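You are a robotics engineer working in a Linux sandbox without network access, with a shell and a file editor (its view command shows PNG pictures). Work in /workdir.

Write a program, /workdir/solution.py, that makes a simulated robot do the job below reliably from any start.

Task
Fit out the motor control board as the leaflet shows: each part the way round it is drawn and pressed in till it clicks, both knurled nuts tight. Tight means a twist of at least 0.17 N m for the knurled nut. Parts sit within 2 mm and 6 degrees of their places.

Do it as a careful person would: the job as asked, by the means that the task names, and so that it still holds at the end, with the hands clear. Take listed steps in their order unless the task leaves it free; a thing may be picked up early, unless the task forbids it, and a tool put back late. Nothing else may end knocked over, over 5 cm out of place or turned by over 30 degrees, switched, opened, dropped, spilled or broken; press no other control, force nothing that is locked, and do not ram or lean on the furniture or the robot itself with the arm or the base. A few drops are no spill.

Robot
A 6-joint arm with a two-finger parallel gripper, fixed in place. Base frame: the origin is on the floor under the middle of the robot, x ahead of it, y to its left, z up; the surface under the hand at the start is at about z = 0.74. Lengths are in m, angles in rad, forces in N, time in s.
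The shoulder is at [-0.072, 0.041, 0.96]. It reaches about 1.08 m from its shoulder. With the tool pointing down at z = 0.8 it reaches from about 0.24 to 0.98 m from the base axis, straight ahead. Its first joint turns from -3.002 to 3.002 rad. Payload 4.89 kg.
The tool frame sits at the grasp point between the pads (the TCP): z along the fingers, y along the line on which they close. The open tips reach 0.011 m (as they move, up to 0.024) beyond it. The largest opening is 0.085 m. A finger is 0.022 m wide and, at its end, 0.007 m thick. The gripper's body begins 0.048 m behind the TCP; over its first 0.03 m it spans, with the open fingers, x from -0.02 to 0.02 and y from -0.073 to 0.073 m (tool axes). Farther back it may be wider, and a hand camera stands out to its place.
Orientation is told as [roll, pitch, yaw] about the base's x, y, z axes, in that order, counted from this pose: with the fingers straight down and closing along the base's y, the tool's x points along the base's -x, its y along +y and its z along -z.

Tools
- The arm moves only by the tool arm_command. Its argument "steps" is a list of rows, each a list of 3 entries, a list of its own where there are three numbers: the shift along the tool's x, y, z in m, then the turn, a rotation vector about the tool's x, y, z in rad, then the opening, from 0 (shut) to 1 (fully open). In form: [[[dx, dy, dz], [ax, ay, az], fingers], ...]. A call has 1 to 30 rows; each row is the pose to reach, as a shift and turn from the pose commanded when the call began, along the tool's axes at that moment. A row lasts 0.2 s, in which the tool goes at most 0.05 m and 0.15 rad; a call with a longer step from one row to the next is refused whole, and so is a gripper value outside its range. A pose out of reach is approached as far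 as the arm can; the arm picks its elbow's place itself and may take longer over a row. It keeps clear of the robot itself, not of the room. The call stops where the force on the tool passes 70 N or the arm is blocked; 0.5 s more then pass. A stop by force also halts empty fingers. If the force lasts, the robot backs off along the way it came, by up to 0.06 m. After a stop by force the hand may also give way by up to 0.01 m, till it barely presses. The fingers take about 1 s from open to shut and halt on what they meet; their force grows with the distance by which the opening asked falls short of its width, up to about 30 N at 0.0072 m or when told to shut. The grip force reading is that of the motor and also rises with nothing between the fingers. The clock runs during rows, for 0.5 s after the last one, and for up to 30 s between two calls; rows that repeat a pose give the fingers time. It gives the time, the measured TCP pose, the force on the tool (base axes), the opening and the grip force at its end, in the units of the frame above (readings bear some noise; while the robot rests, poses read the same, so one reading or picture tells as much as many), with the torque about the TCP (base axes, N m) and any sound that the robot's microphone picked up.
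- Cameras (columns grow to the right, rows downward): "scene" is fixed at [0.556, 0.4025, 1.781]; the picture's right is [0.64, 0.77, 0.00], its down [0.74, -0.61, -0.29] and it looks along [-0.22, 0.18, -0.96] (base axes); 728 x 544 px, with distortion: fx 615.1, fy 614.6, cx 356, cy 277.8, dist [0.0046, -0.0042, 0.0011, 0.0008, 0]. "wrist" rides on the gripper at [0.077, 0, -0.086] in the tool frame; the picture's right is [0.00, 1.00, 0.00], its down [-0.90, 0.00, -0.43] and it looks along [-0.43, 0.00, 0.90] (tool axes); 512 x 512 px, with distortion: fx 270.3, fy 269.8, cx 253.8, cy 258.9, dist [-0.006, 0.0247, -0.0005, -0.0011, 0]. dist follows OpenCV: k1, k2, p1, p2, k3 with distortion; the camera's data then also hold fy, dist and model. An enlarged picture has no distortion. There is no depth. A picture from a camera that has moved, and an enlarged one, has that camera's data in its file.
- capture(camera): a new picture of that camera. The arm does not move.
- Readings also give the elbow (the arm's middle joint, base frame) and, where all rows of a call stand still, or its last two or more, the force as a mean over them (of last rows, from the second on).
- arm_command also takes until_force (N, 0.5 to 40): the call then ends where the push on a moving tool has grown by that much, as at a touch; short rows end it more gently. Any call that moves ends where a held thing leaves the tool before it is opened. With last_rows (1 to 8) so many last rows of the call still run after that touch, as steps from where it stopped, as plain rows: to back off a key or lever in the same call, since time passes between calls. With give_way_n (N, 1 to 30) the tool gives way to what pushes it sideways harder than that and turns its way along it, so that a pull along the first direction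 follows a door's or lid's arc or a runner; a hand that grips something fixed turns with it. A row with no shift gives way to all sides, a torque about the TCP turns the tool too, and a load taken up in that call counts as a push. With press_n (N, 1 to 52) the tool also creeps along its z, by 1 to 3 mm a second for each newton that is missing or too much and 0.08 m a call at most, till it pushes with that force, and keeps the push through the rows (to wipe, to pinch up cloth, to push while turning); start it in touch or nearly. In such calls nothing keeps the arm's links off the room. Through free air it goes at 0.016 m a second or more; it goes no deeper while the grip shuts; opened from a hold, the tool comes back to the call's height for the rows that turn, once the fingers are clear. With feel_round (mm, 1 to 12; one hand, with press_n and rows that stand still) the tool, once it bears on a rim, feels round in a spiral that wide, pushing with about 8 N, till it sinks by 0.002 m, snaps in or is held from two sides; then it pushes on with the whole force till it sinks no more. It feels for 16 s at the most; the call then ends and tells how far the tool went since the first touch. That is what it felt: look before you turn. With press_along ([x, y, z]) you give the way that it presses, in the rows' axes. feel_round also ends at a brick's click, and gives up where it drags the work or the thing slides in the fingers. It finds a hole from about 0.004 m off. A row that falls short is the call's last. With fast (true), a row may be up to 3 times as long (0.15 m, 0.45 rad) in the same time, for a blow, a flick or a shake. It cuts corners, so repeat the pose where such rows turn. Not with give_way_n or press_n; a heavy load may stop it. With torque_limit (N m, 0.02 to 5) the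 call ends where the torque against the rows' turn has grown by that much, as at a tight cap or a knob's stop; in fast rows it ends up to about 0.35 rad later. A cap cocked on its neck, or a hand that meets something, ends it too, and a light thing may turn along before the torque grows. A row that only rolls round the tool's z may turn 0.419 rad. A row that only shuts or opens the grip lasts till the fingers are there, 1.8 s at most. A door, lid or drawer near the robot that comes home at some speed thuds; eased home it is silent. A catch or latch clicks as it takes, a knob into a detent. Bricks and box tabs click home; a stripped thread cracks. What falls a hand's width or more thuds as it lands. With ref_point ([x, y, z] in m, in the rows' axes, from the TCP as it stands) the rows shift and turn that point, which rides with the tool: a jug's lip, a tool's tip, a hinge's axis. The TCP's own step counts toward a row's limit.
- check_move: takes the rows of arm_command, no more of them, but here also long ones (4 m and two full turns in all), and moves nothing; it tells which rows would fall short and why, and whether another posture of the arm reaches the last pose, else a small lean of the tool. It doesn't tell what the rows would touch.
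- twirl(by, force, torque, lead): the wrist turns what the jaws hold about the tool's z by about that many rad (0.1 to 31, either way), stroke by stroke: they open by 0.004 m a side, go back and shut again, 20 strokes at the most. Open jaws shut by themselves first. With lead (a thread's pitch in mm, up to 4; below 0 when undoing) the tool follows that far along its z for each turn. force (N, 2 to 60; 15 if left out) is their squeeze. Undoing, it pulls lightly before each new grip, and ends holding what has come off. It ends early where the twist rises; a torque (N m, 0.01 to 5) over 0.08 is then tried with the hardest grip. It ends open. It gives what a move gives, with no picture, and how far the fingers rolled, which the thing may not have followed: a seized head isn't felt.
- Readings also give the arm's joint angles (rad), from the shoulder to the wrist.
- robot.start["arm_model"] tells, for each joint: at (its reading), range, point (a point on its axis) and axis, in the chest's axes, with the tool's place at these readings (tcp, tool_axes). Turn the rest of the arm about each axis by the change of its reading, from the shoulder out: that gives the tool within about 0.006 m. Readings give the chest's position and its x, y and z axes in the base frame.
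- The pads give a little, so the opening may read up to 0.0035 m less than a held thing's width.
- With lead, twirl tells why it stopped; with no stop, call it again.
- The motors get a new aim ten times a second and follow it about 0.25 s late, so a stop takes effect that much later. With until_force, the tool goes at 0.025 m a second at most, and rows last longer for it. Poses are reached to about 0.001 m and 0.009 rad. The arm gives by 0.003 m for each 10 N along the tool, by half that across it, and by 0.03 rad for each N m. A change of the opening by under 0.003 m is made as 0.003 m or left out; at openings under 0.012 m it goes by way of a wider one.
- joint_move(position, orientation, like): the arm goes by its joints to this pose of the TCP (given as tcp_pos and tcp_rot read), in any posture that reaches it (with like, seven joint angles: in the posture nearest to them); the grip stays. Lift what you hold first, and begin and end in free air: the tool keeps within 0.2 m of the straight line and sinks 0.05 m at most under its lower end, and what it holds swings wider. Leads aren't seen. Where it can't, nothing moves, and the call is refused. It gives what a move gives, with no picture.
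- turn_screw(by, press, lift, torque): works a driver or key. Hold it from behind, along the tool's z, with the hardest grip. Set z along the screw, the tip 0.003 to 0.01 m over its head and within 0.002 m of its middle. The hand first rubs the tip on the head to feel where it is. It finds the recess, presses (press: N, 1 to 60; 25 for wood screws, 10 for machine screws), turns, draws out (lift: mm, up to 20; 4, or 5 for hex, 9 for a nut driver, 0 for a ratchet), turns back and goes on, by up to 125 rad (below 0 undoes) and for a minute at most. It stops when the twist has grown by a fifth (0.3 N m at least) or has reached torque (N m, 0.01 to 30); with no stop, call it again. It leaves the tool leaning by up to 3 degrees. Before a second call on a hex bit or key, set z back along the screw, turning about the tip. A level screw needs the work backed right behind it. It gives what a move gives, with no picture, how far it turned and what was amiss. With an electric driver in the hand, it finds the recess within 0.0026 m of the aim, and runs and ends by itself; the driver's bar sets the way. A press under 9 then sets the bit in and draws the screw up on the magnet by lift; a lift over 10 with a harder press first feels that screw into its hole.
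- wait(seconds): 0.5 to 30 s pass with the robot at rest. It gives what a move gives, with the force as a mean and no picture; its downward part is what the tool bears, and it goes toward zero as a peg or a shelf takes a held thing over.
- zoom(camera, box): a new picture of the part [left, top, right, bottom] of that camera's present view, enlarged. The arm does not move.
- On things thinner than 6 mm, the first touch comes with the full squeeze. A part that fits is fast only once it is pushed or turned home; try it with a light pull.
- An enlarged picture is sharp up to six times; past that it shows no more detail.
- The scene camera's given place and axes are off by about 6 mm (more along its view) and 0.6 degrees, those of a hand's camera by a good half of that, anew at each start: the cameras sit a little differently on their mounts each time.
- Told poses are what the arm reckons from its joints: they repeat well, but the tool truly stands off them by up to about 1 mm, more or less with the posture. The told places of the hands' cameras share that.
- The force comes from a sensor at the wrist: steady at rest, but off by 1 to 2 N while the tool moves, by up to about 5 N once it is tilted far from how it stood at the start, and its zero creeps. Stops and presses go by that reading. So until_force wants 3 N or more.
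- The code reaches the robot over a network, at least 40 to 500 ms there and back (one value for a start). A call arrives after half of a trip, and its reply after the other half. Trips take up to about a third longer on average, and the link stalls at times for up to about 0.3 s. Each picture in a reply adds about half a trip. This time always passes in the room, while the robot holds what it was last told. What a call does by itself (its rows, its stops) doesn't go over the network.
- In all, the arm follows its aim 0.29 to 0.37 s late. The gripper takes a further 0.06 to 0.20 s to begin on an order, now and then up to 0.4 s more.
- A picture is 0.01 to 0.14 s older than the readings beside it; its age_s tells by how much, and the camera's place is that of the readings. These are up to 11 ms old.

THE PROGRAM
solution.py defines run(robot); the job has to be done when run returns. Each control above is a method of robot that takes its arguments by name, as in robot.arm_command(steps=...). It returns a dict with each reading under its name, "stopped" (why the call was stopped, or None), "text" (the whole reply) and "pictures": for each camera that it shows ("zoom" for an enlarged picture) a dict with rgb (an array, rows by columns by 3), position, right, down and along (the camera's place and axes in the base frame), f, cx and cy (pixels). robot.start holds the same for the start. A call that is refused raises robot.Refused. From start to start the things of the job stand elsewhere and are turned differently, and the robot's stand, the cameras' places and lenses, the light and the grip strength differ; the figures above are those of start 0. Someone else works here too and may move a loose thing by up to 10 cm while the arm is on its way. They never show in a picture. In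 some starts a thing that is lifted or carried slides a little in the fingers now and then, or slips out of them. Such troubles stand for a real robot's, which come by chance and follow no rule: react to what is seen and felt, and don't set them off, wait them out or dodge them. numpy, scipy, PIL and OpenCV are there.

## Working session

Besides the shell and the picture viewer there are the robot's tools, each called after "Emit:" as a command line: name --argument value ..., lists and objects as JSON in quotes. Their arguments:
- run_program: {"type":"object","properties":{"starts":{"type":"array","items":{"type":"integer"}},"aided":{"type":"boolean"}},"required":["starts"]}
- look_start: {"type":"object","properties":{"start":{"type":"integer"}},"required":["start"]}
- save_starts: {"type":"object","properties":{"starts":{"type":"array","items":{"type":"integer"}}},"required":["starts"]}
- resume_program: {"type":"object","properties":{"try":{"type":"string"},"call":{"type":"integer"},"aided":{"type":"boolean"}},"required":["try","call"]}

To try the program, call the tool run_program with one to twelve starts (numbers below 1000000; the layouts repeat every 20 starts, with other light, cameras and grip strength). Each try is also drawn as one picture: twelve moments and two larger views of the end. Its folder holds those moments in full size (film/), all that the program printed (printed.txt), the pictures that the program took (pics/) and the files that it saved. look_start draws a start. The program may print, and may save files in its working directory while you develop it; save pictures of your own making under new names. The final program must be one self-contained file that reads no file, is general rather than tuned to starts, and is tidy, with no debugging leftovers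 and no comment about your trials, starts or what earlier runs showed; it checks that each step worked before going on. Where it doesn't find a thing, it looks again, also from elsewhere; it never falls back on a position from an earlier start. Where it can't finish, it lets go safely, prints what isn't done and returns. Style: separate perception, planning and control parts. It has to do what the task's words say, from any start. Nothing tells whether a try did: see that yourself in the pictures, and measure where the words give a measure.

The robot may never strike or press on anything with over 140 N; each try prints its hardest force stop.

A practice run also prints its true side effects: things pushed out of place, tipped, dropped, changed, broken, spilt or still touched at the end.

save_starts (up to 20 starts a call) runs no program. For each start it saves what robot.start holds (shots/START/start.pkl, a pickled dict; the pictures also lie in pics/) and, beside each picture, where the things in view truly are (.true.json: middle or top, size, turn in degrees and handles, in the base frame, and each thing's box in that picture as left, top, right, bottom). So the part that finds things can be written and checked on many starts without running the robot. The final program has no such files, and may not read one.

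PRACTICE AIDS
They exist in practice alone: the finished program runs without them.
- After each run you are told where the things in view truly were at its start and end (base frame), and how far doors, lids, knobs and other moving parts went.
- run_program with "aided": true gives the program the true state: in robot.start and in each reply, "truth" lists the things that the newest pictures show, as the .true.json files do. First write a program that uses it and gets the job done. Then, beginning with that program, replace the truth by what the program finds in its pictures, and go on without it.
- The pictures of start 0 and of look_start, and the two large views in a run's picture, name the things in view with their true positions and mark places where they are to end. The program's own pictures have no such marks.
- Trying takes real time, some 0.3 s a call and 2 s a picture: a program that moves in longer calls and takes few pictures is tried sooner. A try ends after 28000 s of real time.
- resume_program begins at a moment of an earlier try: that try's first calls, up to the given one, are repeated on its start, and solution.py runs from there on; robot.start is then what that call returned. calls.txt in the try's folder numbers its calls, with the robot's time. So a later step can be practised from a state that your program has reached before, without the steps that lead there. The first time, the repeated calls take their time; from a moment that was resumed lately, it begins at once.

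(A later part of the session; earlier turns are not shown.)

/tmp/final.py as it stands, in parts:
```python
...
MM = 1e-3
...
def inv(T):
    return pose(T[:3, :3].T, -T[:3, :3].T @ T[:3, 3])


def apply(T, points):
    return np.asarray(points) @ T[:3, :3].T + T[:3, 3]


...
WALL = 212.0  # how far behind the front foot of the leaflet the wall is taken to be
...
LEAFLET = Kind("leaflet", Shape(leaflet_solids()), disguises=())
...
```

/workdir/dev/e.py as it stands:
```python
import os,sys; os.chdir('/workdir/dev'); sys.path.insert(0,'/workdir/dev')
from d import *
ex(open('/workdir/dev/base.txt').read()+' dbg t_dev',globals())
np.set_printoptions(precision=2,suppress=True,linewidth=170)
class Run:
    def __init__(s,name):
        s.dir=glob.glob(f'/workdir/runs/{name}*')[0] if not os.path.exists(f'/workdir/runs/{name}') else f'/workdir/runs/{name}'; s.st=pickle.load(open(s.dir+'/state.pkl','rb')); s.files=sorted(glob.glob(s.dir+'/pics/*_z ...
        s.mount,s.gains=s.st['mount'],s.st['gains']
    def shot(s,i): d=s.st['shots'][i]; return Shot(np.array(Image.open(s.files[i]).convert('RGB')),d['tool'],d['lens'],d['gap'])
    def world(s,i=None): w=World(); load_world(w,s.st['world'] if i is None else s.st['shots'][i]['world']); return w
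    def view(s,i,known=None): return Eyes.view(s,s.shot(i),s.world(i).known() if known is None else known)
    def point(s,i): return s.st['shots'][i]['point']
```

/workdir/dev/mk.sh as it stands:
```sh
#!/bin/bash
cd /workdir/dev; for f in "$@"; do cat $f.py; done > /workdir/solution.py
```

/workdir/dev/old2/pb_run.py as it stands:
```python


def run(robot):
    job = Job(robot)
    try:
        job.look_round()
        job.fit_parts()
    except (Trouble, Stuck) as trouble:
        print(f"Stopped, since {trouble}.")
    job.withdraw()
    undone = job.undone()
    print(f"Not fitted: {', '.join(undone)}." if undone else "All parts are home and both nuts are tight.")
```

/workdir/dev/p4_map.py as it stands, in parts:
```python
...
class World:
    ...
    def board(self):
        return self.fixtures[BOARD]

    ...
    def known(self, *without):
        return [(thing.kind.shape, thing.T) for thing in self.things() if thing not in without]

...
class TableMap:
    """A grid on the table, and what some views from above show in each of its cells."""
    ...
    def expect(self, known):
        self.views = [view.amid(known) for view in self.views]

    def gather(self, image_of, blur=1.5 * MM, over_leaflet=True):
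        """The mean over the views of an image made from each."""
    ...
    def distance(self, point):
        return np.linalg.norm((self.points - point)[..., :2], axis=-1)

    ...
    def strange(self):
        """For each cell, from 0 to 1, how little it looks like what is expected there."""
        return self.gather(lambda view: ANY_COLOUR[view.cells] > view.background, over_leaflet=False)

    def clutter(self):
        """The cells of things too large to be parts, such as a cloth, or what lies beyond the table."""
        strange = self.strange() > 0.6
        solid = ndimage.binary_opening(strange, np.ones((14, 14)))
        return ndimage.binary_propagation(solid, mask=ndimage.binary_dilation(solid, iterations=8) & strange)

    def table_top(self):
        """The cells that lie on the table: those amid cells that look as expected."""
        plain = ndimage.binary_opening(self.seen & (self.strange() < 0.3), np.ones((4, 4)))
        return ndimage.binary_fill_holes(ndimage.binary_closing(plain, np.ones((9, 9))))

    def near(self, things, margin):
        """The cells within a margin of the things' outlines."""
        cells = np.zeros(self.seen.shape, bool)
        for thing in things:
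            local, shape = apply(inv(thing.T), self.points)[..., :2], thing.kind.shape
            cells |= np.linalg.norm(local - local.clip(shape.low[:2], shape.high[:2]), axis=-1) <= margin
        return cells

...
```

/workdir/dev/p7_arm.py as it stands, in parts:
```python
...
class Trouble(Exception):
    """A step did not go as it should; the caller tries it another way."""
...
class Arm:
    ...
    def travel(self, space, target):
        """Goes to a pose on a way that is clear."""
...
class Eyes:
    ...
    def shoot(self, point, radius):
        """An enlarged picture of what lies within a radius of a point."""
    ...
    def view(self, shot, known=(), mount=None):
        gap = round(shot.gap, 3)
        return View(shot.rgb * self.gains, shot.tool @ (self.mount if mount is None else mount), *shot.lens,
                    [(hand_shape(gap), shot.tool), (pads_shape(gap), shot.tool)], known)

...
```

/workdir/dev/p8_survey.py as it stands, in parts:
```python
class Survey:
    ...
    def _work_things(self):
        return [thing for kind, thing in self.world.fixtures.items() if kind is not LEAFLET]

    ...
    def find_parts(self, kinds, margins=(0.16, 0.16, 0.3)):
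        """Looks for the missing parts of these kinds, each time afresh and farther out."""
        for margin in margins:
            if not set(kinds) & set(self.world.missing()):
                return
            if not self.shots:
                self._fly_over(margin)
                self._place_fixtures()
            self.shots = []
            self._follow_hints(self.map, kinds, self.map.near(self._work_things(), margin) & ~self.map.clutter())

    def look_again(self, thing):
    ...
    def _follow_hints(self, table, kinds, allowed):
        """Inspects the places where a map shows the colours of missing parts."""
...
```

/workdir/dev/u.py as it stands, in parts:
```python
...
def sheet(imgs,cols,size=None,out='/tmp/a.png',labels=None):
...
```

```bash
cd /workdir/dev && cat p7_arm.py; cat /tmp/s.py
```

```text
# ======================================================================================
# Control: the arm, the cameras and the order of the work.
# ======================================================================================

class Trouble(Exception):
    """A step did not go as it should; the caller tries it another way."""


class Stuck(Exception):
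    """The job cannot go on."""


# A fit that breaks down on a poor picture is dealt with like any other trouble.
MISHAPS = (Trouble, ValueError, cv2.error)


def call(robot, control, **arguments):
    """Calls one of the robot's controls."""
    try:
        return getattr(robot, control)(**arguments)
    except robot.Refused as refusal:
        raise Trouble(f"the robot refused a call: {refusal}") from refusal


class Arm:
    """Moves the tool along lists of poses. tool is where it would stand if nothing pushed on it."""
    GIVE = 0.4 * MM
    PATIENCE = 6000

    def __init__(self, robot):
        self.robot, self.reading = robot, robot.start
        self.tool, self.opening = self.measured(), FULL_GAP
        self.load = Boxes.of([])
        self.sounds = []
        self.deadline = robot.start["clock"] + self.PATIENCE

    def measured(self):
        return pose(Rotation.from_euler("xyz", self.reading["tcp_rot"]).as_matrix() @ DOWN, self.reading["tcp_pos"])

    @property
    def gap(self):
        return self.reading["finger_gap"]

    @property
    def force(self):
        return np.array(self.reading.get("mean force", self.reading["contact_force"]))

    def boxes(self):
        return hand_boxes(max(self.gap, self.opening)) + self.load

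    def _keep(self, reading):
        self.reading = reading
        self.sounds.append(str(reading.get("heard", "")))
        return reading["stopped"] or ("a pose is out of reach" if "out of reach" in reading["text"] else None)

    def follow(self, poses, **options):
        """Runs through the poses; returns why the robot stopped early, or None."""
        for first in range(0, len(poses), 30):
            part = poses[first:first + 30]
            local = inv(self.tool) @ np.array(part)
            steps = [[T[:3, 3].tolist(), rotvec(T[:3, :3]).tolist(), self.opening / FULL_GAP] for T in local]
            stopped = self._keep(call(self.robot, "arm_command", steps=steps, **options))
            self.tool = self.measured() if stopped else part[-1]
            if stopped and "left the tool" in stopped:
                raise Trouble("the part slipped from the fingers")
            if stopped:
                return stopped
        return None

    def glide(self, target, step=0.02, settle=1, **options):
        return self.follow(line(self.tool, target, step) + [target] * settle, **options)

    def shift(self, by, step=0.02, settle=0, **options):
        return self.glide(shifted(self.tool, by), step, settle, **options)

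    def feel(self, target, force=4.0):
        """Goes slowly to a pose, more slowly at the end; tells whether something is in the way."""
        for again in range(4):
            start, way = self.tool, (target - self.tool)[:3, 3]
            near = shifted(target, -unit(way) * min(6 * MM, np.linalg.norm(way)))
            poses = line(start, near, (1 if again else 4) * MM, 0.03) + line(near, target, 1 * MM)
            if not self.follow(poses, until_force=force):
                return False
            if again and distance_between(start, self.tool) < 0.8 * MM:
                break
        return True

    def rest(self):
        """Stands still for a moment; returns the force on the tool."""
        self.follow([self.tool] * 3)
        return self.force

    def unload(self, free):
        """Backs off till the force on the tool is about what it was in free air."""
        for _ in range(4):
            push = self.force - free
            if np.linalg.norm(push) < 1.5:
                break
            self.shift(push * [0.4, 0.4, 0.9] * self.GIVE, settle=2)

    def set_gap(self, opening):
        self.opening = min(opening, FULL_GAP)
        self.rest()

    def twirl(self, **options):
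        self._keep(call(self.robot, "twirl", **options))
        self.tool, self.opening = self.measured(), self.gap
        return self.reading["text"]

    def travel(self, space, target):
        """Goes to a pose on a way that is clear."""
        if self.reading["clock"] > self.deadline:
            raise Stuck("the work takes too long")
        way = plan_way(space, self.tool, target, self.boxes())
        if way is None:
            raise Trouble("no clear way")
        stopped = self.follow(way + [target])
        reached = self.measured()
        if stopped or distance_between(reached, target) > 4 * MM or angle_between(reached, target) > 0.03:
            self.tool = reached
            raise Trouble(stopped or "the arm fell short")


@dataclass
class Shot:
    rgb: np.ndarray
    tool: np.ndarray
    lens: tuple
    gap: float


def camera_pose(picture):
    U, _, V = np.linalg.svd(np.c_[picture["right"], picture["down"], picture["along"]])
    return pose(U @ V, picture["position"])


class Eyes:
    """Takes pictures, and brings the hand camera to where it sees a point."""

    def __init__(self, robot, arm, world):
        self.robot, self.arm, self.world = robot, arm, world
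        self.mount, self.gains = MOUNT, None
        picture = robot.start["pictures"]["wrist"]
        self.lens, self.width = (picture["f"], picture["cx"], picture["cy"]), len(picture["rgb"])

    def scene(self):
        picture = call(self.robot, "capture", camera="scene")["pictures"]["scene"]
        rgb = picture["rgb"]
        return View(rgb * balance([rgb]), camera_pose(picture), picture["f"], picture["cx"], picture["cy"])

    def shoot(self, point, radius):
        """An enlarged picture of what lies within a radius of a point."""
        view = View(np.zeros((1, 1, 3)), self.arm.tool @ self.mount, *self.lens)
        half = int(np.clip(radius * view.f / view.to_camera(point)[2], self.width / 12 + 1, self.width / 2))
        middle = np.clip(np.round(view.project(point)), half, self.width - half).astype(int)
        box = np.r_[middle - half, middle + half].tolist()
        picture = call(self.robot, "zoom", camera="wrist", box=box)["pictures"]["zoom"]
        self.arm.tool = camera_pose(picture) @ inv(MOUNT)
        return Shot(picture["rgb"], self.arm.tool, (picture["f"], picture["cx"], picture["cy"]), self.arm.gap)

    def view(self, shot, known=(), mount=None):
        gap = round(shot.gap, 3)
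        return View(shot.rgb * self.gains, shot.tool @ (self.mount if mount is None else mount), *shot.lens,
                    [(hand_shape(gap), shot.tool), (pads_shape(gap), shot.tool)], known)

    def look(self, point, radius, distance, count=1, lean=33, headroom=0.035, taken=()):
        """Shots of a point from up to so many sides."""
        space, shots = Space(self.world, headroom=headroom), []
        eyes = [apply(shot.tool, self.mount[:3, 3]) for shot in taken]
        frame = max(0.12, 0.75 - 1.3 * radius / distance)
        for _ in range(count + 2):
            tool = plan_look(space, self.mount, self.arm.tool, point, distance, eyes, (lean,), frame, self.arm.boxes())
            if tool is None or len(shots) == count:
                break
            eyes.append(apply(tool, self.mount[:3, 3]))
            with suppress(Trouble):
                self.arm.travel(space, tool)
                shots.append(self.shoot(point, radius))
        return shots
exec(open('/workdir/dev/e.py').read())
r=Run('024_start84')
ids=[i for i in range(199,221) if r.st['shots'][i]['radius']>0.2]; print(ids)
w=r.world(ids[-1]+1)
m=TableMap([r.view(i,[]) for i in ids],w.board.T[:3,3],0.72,w.table); m.expect(w.known())
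rgb=np.dstack([m.gather(lambda v:v.rgb[...,k]) for k in range(3)]).clip(0,255).astype(np.uint8)
work=[t for k,t in w.fixtures.items() if k is not LEAFLET]
a=rgb.copy(); cl=m.clutter(); top=m.table_top()
a[cl]=(a[cl]*.5+[127,0,0]).astype(np.uint8); a[top&~cl]=(a[top&~cl]*.6+[0,100,0]).astype(np.uint8)
for mg in (.16,.3,.4):
    n=m.near(work,mg); a[n&~ndimage.binary_erosion(n)]=255
for p in ([.3977,.8809],[.3777,.8729],[.5097,.8809],[.8217,.2969]):
    d=m.distance(np.r_[p,0])<.008; a[d]=[255,255,0]
sheet([cv2.resize(x[::-1],None,fx=2,fy=2) for x in (rgb,a)],2)
```

```bash
cd /workdir/dev && grep -i -m12 -o "stopped[^\n]\{0,200\}" ../runs/024_start84/texts.txt | sort | uniq -c | sort -rn | head; cat pa_job.py pb_run.py; cat final.py
```

```text
     12 stopped i


class Job:
    """Works through the leaflet's steps, and sets things right where a move goes wrong."""
    MOVES = 20

    def __init__(self, robot):
        self.world, self.arm = World(), Arm(robot)
        self.eyes = Eyes(robot, self.arm, self.world)
        self.survey = Survey(self.arm, self.eyes, self.world)
        self.hand = Hand(self.arm, self.eyes, self.world)
        self.fitter = Fitter(self.arm, self.eyes, self.world, self.hand)
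        self.shunned = []

    def look_round(self):
        self.survey.find_fixtures()
        self.survey.find_parts(PART_KINDS, (0.16, 0.16))
        self.world.spots = self.survey.free_spots()

    def fit_parts(self):
        first = 0
        for step in STEPS:
            numbers, first = range(first, first + len(step)), first + len(step)
            for number in (*numbers, *numbers):
                self._fill(number)
            if any(number not in self.world.seated for number in numbers):
                return

    def _fill(self, number):
        """Moves a part, time and again, till it is in the place of this number."""
        self.shunned, troubles = [], 0
        for _ in range(self.MOVES):
            if number in self.world.seated:
                return
            try:
                self._move(number)
            except MISHAPS as trouble:
                print(f"Trouble with the {PLACES[number][0].name}: {trouble}.")
                note('TROUBLE', last_error())
                troubles += 1
                if troubles % 4 == 0:
                    self.world.board.doubt = 1 * MM
                with suppress(*MISHAPS):
                    self._recover()

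    def _move(self, number):
        world, (kind, place) = self.world, PLACES[number]
        if self.hand.kind:
            self._recover()
        for thing in [thing for thing in world.loose if thing.doubt and thing.kind is kind]:
            self.survey.look_again(thing)
        if not any(thing.kind is kind for thing in world.loose):
            self.survey.find_parts([kind], (0.16, 0.3, 0.16, 0.4))
        if not any(thing.kind is kind for thing in world.loose):
            raise Stuck(f"no {kind.name} is to be found")
        thing, move = self._choose(kind, place)
        note('====', number, thing.kind.name, 'lean %.0f %.0f' % tuple(np.sign(a[2, 0]) * lean_of(a) / DEG for a in (thing.T @ move.hold, move.goal.T @ move.hold)), 'left', move.goal.turns_left, bool(move.goal.fixture), move.width * 1e3, move.opening * 1e3, move.cost)
        self.shunned.append(thing.T @ move.hold)
        self.hand.take(thing, move)
        if move.goal.fixture is None:
            self.hand.set_down(move.goal, blind=move.goal.turns_left >= AS_IT_LIES)
        elif move.goal.fixture is world.board:
            world.seated[number] = self.fitter.fit(move.goal)
        else:
            world.add(kind, move.goal.fixture.T @ self.fitter.fit(move.goal))

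    def _choose(self, kind, place):
        """The best next move: of a part of this kind if there is one, or else of what is in its way."""
        world = self.world
        parts = [thing for thing in world.loose if thing.kind is kind]
        others = [thing for thing in world.loose if thing.kind is not kind]
        on_board = [thing for thing in others
                    if np.all(np.abs(apply(inv(world.board.T), thing.middle)) < BOARD.shape.high)]
        beside = [thing for thing in others if any(np.linalg.norm(thing.middle - part.middle) < 0.08 for part in parts)]
        for things, way in ((parts, MovePlanner.plan), (on_board, MovePlanner.relocate),
                            (parts, MovePlanner.relocate), (beside, MovePlanner.relocate)):
            moves = [(thing, way(MovePlanner(world, thing, place, self.shunned))) for thing in things]
            moves = [(thing, move) for thing, move in moves if move]
            if moves:
                return min(moves, key=lambda row: row[1].cost)
        for thing in parts:
            thing.doubt = 2 * MM
        raise Trouble(f"there is no way to take the {kind.name}")

    def _recover(self):
        """Gets the hand free and empty, and finds again what may have moved."""
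        arm, hand, world = self.arm, self.hand, self.world
        kind, point = hand.kind, arm.tool[:3, 3]
        if kind and not hand.holding():
            hand.forget()
        self._rise()
        if world.board.doubt:
            self.survey.find_fixtures_again()
        if hand.kind:
            goal = MovePlanner(world, Thing(kind, hand.part), np.eye(4)).put_away(inv(hand.held), hand.width)
            if goal is None:
                raise Trouble("there is no free spot")
            hand.set_down(goal, blind=True)
        elif kind:
            arm.set_gap(FULL_GAP)
            self.survey.find_near(point, kind)

    def _rise(self):
        """Lifts the hand clear of the board's tallest parts."""
        arm = self.arm
        lack = self.world.table + (POST_TOP + 12) * MM - arm.boxes().at(arm.tool).lowest()
        if lack > 0:
            arm.shift(lack * EZ, 5 * MM, until_force=20)

    def withdraw(self):
        """Puts down whatever is still in the hand, and takes the hand away from the work."""
        arm = self.arm
        arm.deadline = np.inf
        for _ in range(3):
            if self.hand.kind:
                with suppress(*MISHAPS):
                    self._recover()
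        with suppress(Trouble):
            self._rise()
            inward = unit((SHOULDER_POINT - arm.tool[:3, 3]) * [1, 1, 0])
            arm.travel(Space(self.world), shifted(arm.tool, 0.08 * (inward + EZ)))

    def undone(self):
        return [kind.name for number, (kind, _) in enumerate(PLACES) if number not in self.world.seated]


def run(robot):
    job = Job(robot)
    try:
        job.look_round()
        job.fit_parts()
    except (*MISHAPS, Stuck) as trouble:
        print(f"Stopped, since {trouble}.")
    job.withdraw()
    undone = job.undone()
    print(f"Not fitted: {', '.join(undone)}." if undone else "All parts are home and both nuts are tight.")
import re, ast, sys, symtable, builtins
src=''.join(open(f'/workdir/dev/{f}.py').read() for f in open('/workdir/dev/base.txt').read().split()+['pb_run'])
src='\n'.join(l for l in src.split('\n') if not l.strip().startswith('note('))
src=re.sub(r'\n{4,}','\n\n\n',src)
src=re.sub(r'([^\n])\n\n(class |def |@|# =====+\n# )',r'\1\n\n\n\2',src)
src=re.sub(r'(# =====+)\n\n\n(class |def |@)',r'\1\n\n\2',src)
tree=ast.parse(src)
names={}
for n in ast.walk(tree):
    if isinstance(n,ast.Name) and isinstance(n.ctx,ast.Load): names[n.id]=names.get(n.id,0)+1
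    if isinstance(n,ast.Attribute) and isinstance(n.ctx,ast.Load): names[n.attr]=names.get(n.attr,0)+1
top=symtable.symtable(src,'s','exec')
G={s.get_name() for s in top.get_symbols() if s.is_assigned() or s.is_imported()}
print('unused globals',[g for g in G if g not in names])
def walk(t):
    yield t
    for c in t.get_children(): yield from walk(c)
for t in walk(top):
    for s in t.get_symbols():
        n=s.get_name()
        if s.is_global() and s.is_referenced() and n not in G and not hasattr(builtins,n): print('undefined',n,t.get_name())
for fn in ast.walk(tree):
    if isinstance(fn,ast.FunctionDef):
        st={n.id for n in ast.walk(fn) if isinstance(n,ast.Name) and isinstance(n.ctx,ast.Store)}|{a.arg for a in fn.args.args}
        ld={n.id for n in ast.walk(fn) if isinstance(n,ast.Name) and isinstance(n.ctx,ast.Load)}
        u=st-ld-{'_','self'}
        if u: print('unused local',fn.name,u)
        if fn.name not in names and not fn.name.startswith('__'): print('unused def',fn.name)
st={n.attr for n in ast.walk(tree) if isinstance(n,ast.Attribute) and isinstance(n.ctx,ast.Store)}
print('unused attrs',[a for a in st if a not in names])
print('lines',src.count('\n'),'longest',max(map(len,src.split('\n'))))
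open(sys.argv[1] if len(sys.argv)>1 else '/workdir/solution.py','w').write(src)
```

```bash
cd /workdir/runs/024_start90 && ls; ls film | head -20; cat printed.txt | tail -5
```

```text
calls.txt
film
film.png
notes.txt
pics
printed.txt
solution.py
state.pkl
texts.txt
00_0s.png
01_51s.png
02_125s.png
03_219s.png
04_357s.png
05_551s.png
06_886s.png
07_1091s.png
08_1344s.png
09_1653s.png
10_2039s.png
11_2533s.png
All parts are home and both nuts are tight.
pics 248 real 2432 cpu 95 peak MB 335
```

View /workdir/runs/024_start90/film.png

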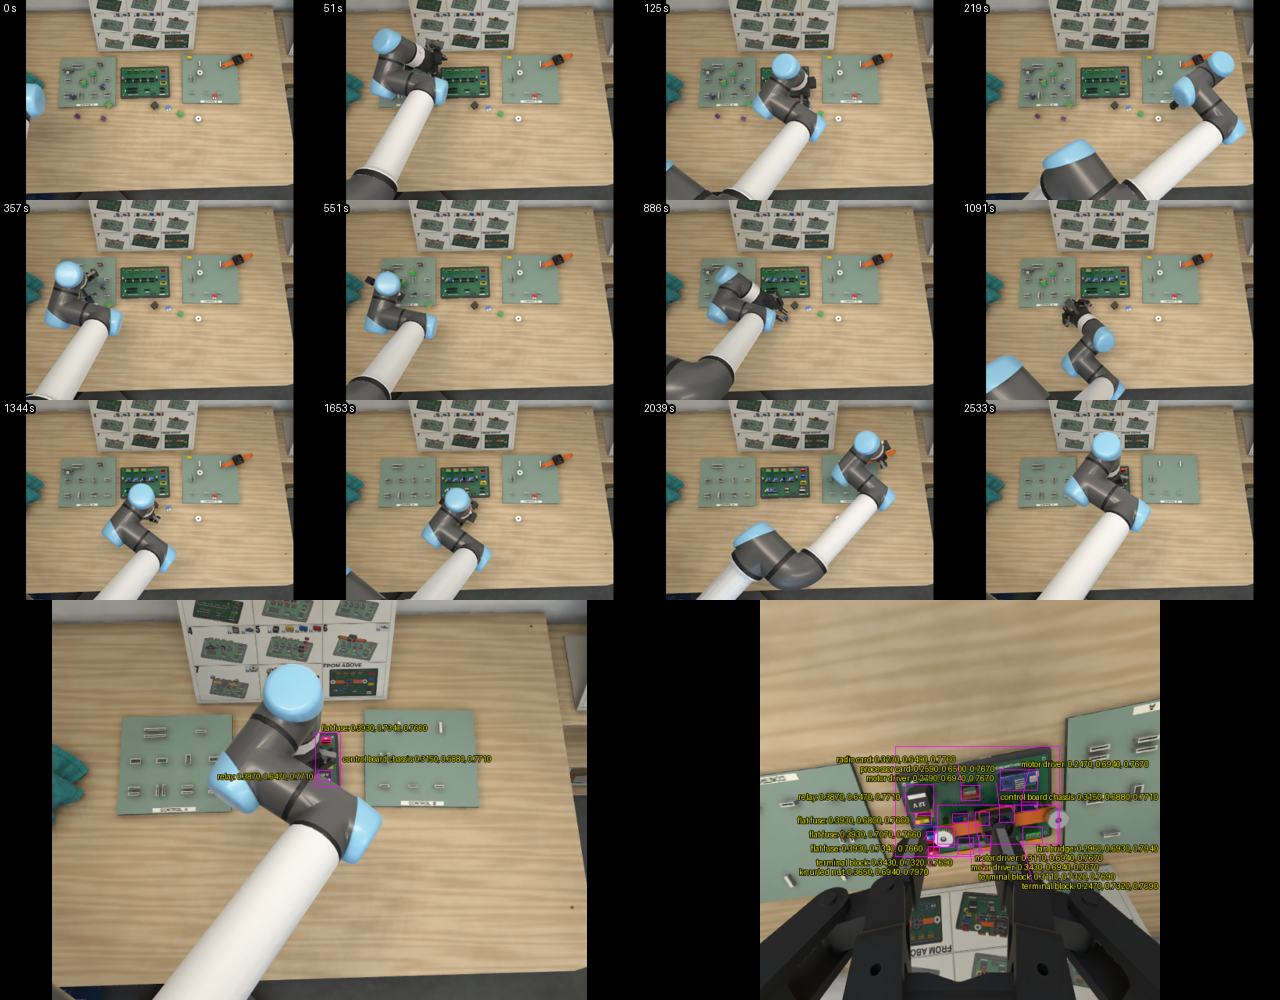

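```bash
cd /workdir/dev && grep -i -o ".\{0,40\}stopped.\{0,160\}" ../runs/024_start84/texts.txt | cut -c1-220 | grep -v -i "grown" | head -8
```

```text
0], [0.0, 1.0, 0.0], [0.0, 0.0, 1.0]] / stopped in row 8: the force on the tool changed by as much as was asked; the commanded pose now lies on the row's line, as far along as the tool got
0], [0.0, 1.0, 0.0], [0.0, 0.0, 1.0]] / stopped in row 4: the force on the tool changed by as much as was asked; the commanded pose now lies on the row's line, as far along as the tool got
0], [0.0, 1.0, 0.0], [0.0, 0.0, 1.0]] / stopped in row 4: the force on the tool changed by as much as was asked; the commanded pose now lies on the row's line, as far along as the tool got
0], [0.0, 1.0, 0.0], [0.0, 0.0, 1.0]] / stopped in row 4: the force on the tool changed by as much as was asked; the commanded pose now lies on the row's line, as far along as the tool got
0], [0.0, 1.0, 0.0], [0.0, 0.0, 1.0]] / stopped in row 4: the force on the tool changed by as much as was asked; the commanded pose now lies on the row's line, as far along as the tool got
0], [0.0, 1.0, 0.0], [0.0, 0.0, 1.0]] / stopped in row 7: the force on the tool changed by as much as was asked; the commanded pose now lies on the row's line, as far along as the tool got
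0], [0.0, 1.0, 0.0], [0.0, 0.0, 1.0]] / stopped in row 5: the force on the tool changed by as much as was asked; the commanded pose now lies on the row's line, as far along as the tool got
0], [0.0, 1.0, 0.0], [0.0, 0.0, 1.0]] / stopped in row 9: the force on the tool changed by as much as was asked; the commanded pose now lies on the row's line, as far along as the tool got
```

```bash
cd /workdir/runs/024_start90 && ls pics | tail -60 | tr '\n' ' '; cd /workdir/dev; python3 - <<'E'
import glob,cv2,numpy as np
f=sorted(glob.glob('/workdir/runs/024_start90/pics/*.png'))[-48:]
ims=[cv2.putText(cv2.resize(cv2.imread(x),(200,200)),x.split('/')[-1][:4],(2,14),0,.5,(0,255,255),1) for x in f]
cv2.imwrite('/tmp/a.png',np.vstack([np.hstack(ims[i:i+8]) for i in range(0,48,8)]))
E
grep -i -o "stopped in.\{0,160\}" ../runs/024_start84/texts.txt | sed 's/row [0-9]*/row N/' | cut -c1-150| sort | uniq -c | sort -rn | head
```

```text
867_zoom.json 867_zoom.png 869_zoom.json 869_zoom.png 871_zoom.json 871_zoom.png 875_zoom.json 875_zoom.png 877_zoom.json 877_zoom.png 887_zoom.json 887_zoom.png 889_zoom.json 889_zoom.png 895_zoom.json 895_zoom.png 898_zoom.json 898_zoom.png 901_zoom.json 901_zoom.png 903_zoom.json 903_zoom.png 911_zoom.json 911_zoom.png 913_zoom.json 913_zoom.png 915_zoom.json 915_zoom.png 919_zoom.json 919_zoom.png 921_zoom.json 921_zoom.png 924_zoom.json 924_zoom.png 944_zoom.json 944_zoom.png 946_zoom.json 946_zoom.png 948_zoom.json 948_zoom.png 953_zoom.json 953_zoom.png 955_zoom.json 955_zoom.png 964_zoom.json 964_zoom.png 966_zoom.json 966_zoom.png 970_zoom.json 970_zoom.png 972_zoom.json 972_zoom.png 975_zoom.json 975_zoom.png 995_zoom.json 995_zoom.png 997_zoom.json 997_zoom.png 999_zoom.json 999_zoom.png      23 stopped in row N: the force on the tool changed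 by as much as was asked; the commanded pose now lies on the row's line, as far along as the tool got
      2 stopped in row N: the force on the tool passed its limit at 82 N (the readings are from after the stop); the commanded pose is now the measured one
      1 stopped in row N: the held thing left the tool; the commanded pose is now the measured one
      1 stopped in row N: the force on the tool passed its limit at 94 N (the readings are from after the stop); the commanded pose is now the measured one
      1 stopped in row N: the force on the tool passed its limit at 86 N (the readings are from after the stop); the commanded pose is now the measured one
      1 stopped in row N: the force on the tool passed its limit at 79 N (the readings are from after the stop); the commanded pose is now the measured one
      1 stopped in row N: the force on the tool passed its limit at 78 N (the readings are from after the stop); the commanded pose is now the measured one
      1 stopped in row N: the force on the tool passed its limit at 73 N (the readings are from after the stop); the commanded pose is now the measured one
      1 stopped in row N: the force on the tool passed its limit at 70 N (the readings are from after the stop); the commanded pose is now the measured one
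```

View /tmp/a.png

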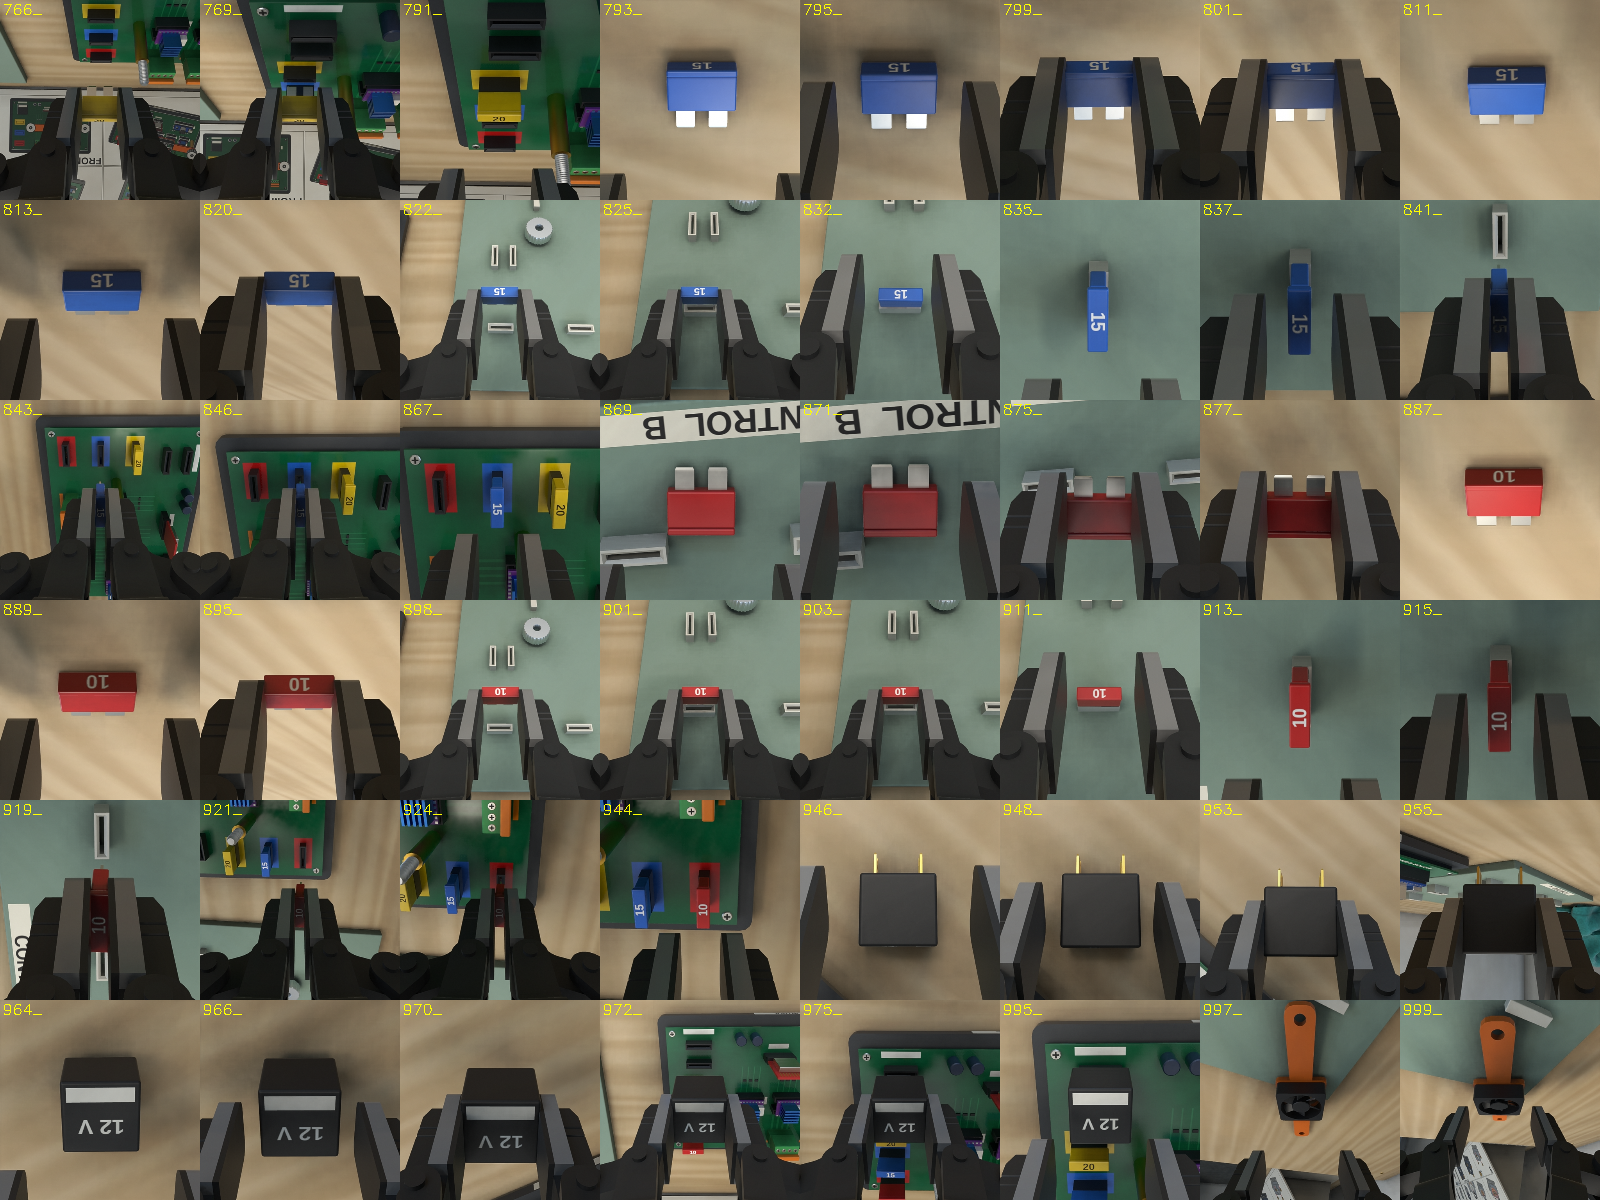

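```bash
cd /workdir/dev; python3 - <<'E'
import glob,cv2,numpy as np
f=sorted(glob.glob('/workdir/runs/024_start90/pics/*.png'),key=lambda x:int(x.split('/')[-1].split('_')[0]))
f=[x for x in f if int(x.split('/')[-1].split('_')[0])>=1000]; print(len(f))
f=(f+f)[:24]
ims=[cv2.putText(cv2.resize(cv2.imread(x),(260,260)),x.split('/')[-1][:4],(2,14),0,.5,(0,255,255),1) for x in f]
cv2.imwrite('/tmp/a.png',np.vstack([np.hstack(ims[i:i+6]) for i in range(0,24,6)]))
E
```

```text
20
```

View /tmp/a.png

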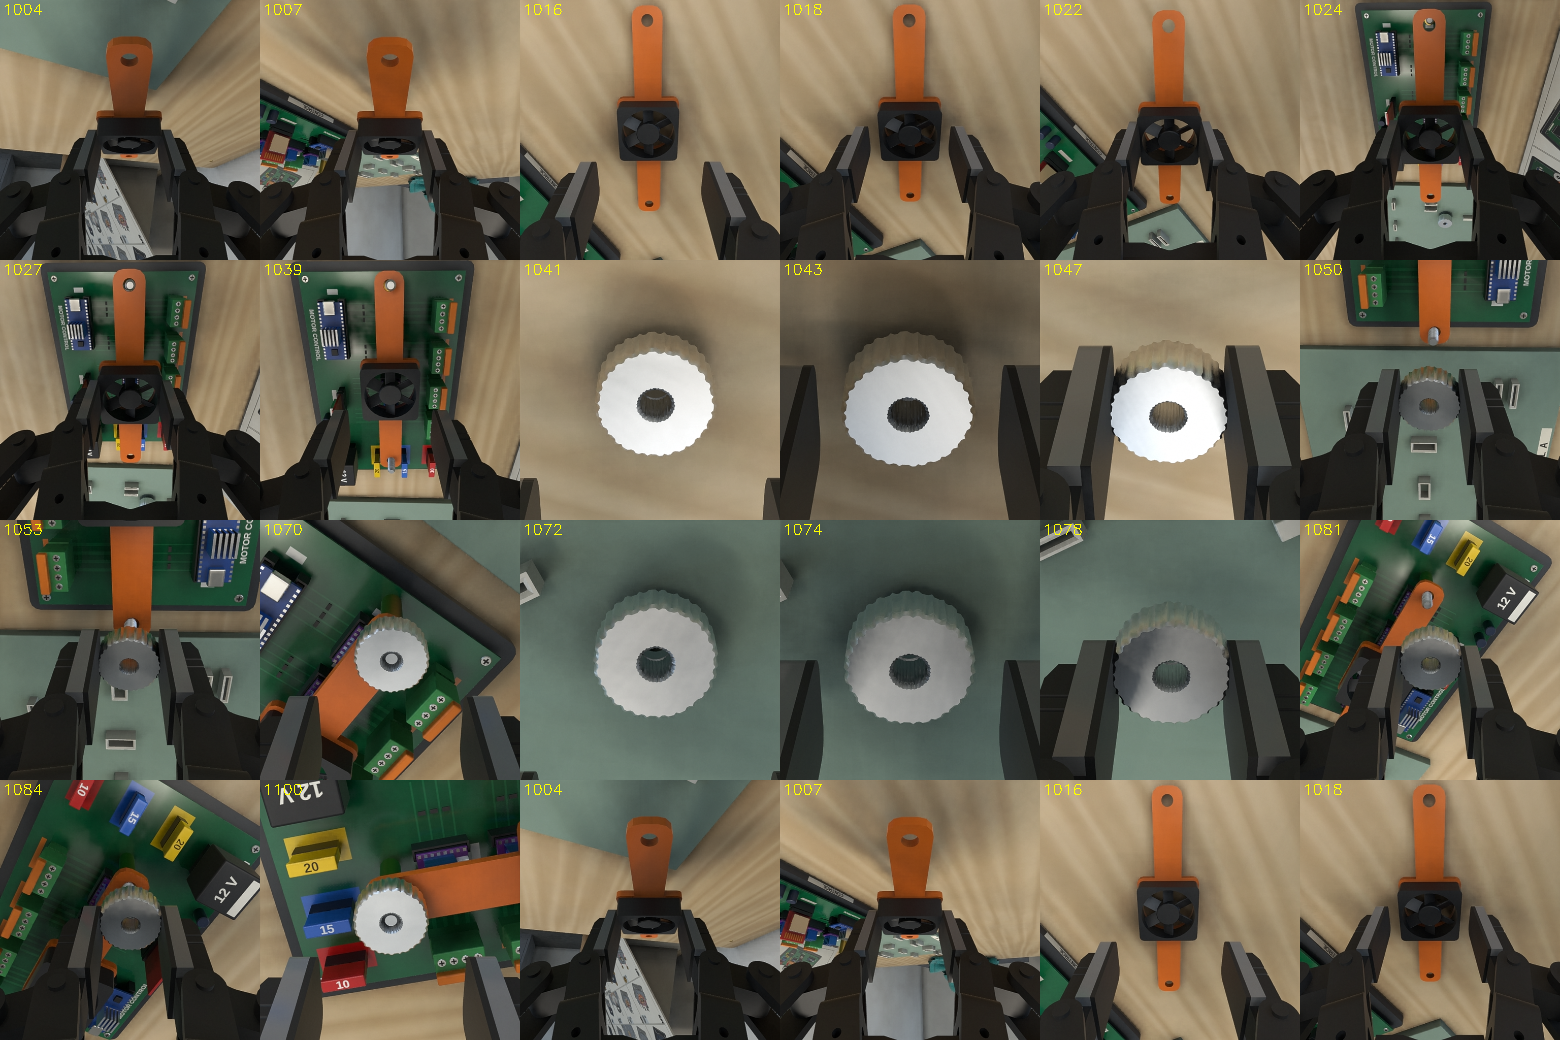

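```bash
cd /workdir/dev && mkdir -p old3 && cp p*.py old3/ && python3 - <<'E'
def sub(f,a,b):
    s=open(f).read(); assert s.count(a)==1,(f,a,s.count(a)); open(f,'w').write(s.replace(a,b))
sub('p4_map.py','''        """The cells that lie on the table: those amid cells that look as expected."""
        plain = ndimage.binary_opening(self.seen & (self.strange() < 0.3), np.ones((4, 4)))
        return ndimage.binary_fill_holes(ndimage.binary_closing(plain, np.ones((9, 9))))
''','''        """The cells that lie on the table: those amid the largest patch of cells that look as expected."""
        plain = ndimage.binary_opening(self.seen & (self.strange() < 0.3), np.ones((4, 4)))
        patches, _ = ndimage.label(ndimage.binary_closing(plain, np.ones((9, 9))))
        largest = 1 + np.bincount(patches.ravel(), minlength=2)[1:].argmax()
        return ndimage.binary_fill_holes(patches == largest)

    def inland(self, margin):
        """The cells that lie at least so far from what is seen beyond the table's edge."""
        beyond = ndimage.binary_opening(self.seen & ~self.table_top(), np.ones((6, 6)))
        return ~ndimage.binary_dilation(beyond, disc(margin / self.PITCH))
''')
E
grep -n "def disc\|getStructuringElement" p*.py; grep -n "table_top" p*.py
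```

```text
p4_map.py:150:    def table_top(self):
p4_map.py:159:        beyond = ndimage.binary_opening(self.seen & ~self.table_top(), np.ones((6, 6)))
p8_survey.py:134:        allowed = allowed & table.table_top() & (behind < (WALL - 15) * MM)
p8_survey.py:170:        bare = table.table_top() & ~table.clutter() & (table.strange() < 0.5) & ~table.near(world.fixtures.values(), 0)
```

```bash
cd /workdir/dev && cp old3/p4_map.py . && python3 - <<'E'
def sub(f,a,b):
    s=open(f).read(); assert s.count(a)==1,(f,a,s.count(a)); open(f,'w').write(s.replace(a,b))
sub('p4_map.py','''    def near(self, things, margin):
''','''    def inland(self, margin):
        """The cells that lie at least so far inside the table's edge."""
        patches, _ = ndimage.label(self.table_top())
        largest = 1 + np.bincount(patches.ravel(), minlength=2)[1:].argmax()
        beyond = ndimage.binary_opening(self.seen & (patches != largest), np.ones((6, 6)))
        return ndimage.distance_transform_edt(np.pad(~beyond, 1))[1:-1, 1:-1] * self.PITCH >= margin

    def near(self, things, margin):
''')
sub('p8_survey.py','''        """Looks for the missing parts of these kinds, each time afresh and farther out."""
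''','''        """Looks for the missing parts of these kinds, each time afresh and farther out.

        Far from the work the hand keeps away from the table's edge, since tall furniture may stand there.
        """
''')
sub('p8_survey.py','''            self.shots = []
            self._follow_hints(self.map, kinds, self.map.near(self._work_things(), margin) & ~self.map.clutter())
''','''            table, work, self.shots = self.map, self._work_things(), []
            safe = table.near(work, 0.16) | table.inland(0.12)
            self._follow_hints(table, kinds, table.near(work, margin) & safe & ~table.clutter())
''')
sub('p7_arm.py','''class Stuck(Exception):''','''class Knock(Trouble):
    """The hand met something on a way that was thought to be clear."""


class Stuck(Exception):''')
sub('p7_arm.py','''            self.tool = reached
            raise Trouble(stopped or "the arm fell short")
''','''            self.tool = reached
            if stopped and "force" in stopped:
                raise Knock(stopped)
            raise Trouble(stopped or "the arm fell short")
''')
sub('p7_arm.py','''            with suppress(Trouble):
                self.arm.travel(space, tool)
                shots.append(self.shoot(point, radius))
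        return shots
''','''            try:
                self.arm.travel(space, tool)
                shots.append(self.shoot(point, radius))
            except Knock:
                break
            except Trouble:
                continue
        return shots
''')
E
./mk.sh $(cat base.txt) pb_run dbg xf; cat > /tmp/s.py <<'E'
exec(open('/workdir/dev/e.py').read())
r=Run('024_start84')
ids=[i for i in range(199,221) if r.st['shots'][i]['radius']>0.2]; print(ids)
w=r.world(ids[-1]+1)
m=TableMap([r.view(i,[]) for i in ids],w.board.T[:3,3],0.72,w.table); m.expect(w.known())
rgb=np.dstack([m.gather(lambda v:v.rgb[...,k]) for k in range(3)]).clip(0,255).astype(np.uint8)
work=[t for k,t in w.fixtures.items() if k is not LEAFLET]
a=rgb.copy(); cl=m.clutter(); 
behind = apply(inv(w.fixtures[LEAFLET].T), m.points)[..., 1]
top=m.table_top()&(m.near(work,.16)|m.inland(.12))&m.near(work,.4)&(behind<(WALL-15)*MM)
a[top&~cl]=(a[top&~cl]*.6+[0,100,0]).astype(np.uint8)
for mg in (.16,.3,.4):
    n=m.near(work,mg); a[n&~ndimage.binary_erosion(n)]=255
for p in ([.3977,.8809],[.3777,.8729],[.5097,.8809],[.8217,.2969]):
    d=m.distance(np.r_[p,0])<.008; a[d]=[255,255,0]
sheet([cv2.resize(x[::-1],None,fx=2,fy=2) for x in (rgb,a)],2)
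E
OMP_NUM_THREADS=1 python3 /tmp/s.py
```

```text
[199, 200, 201, 202, 203, 204, 205, 206, 207, 208, 209, 210, 211, 212, 213, 214, 215, 216, 217, 218, 219]
```

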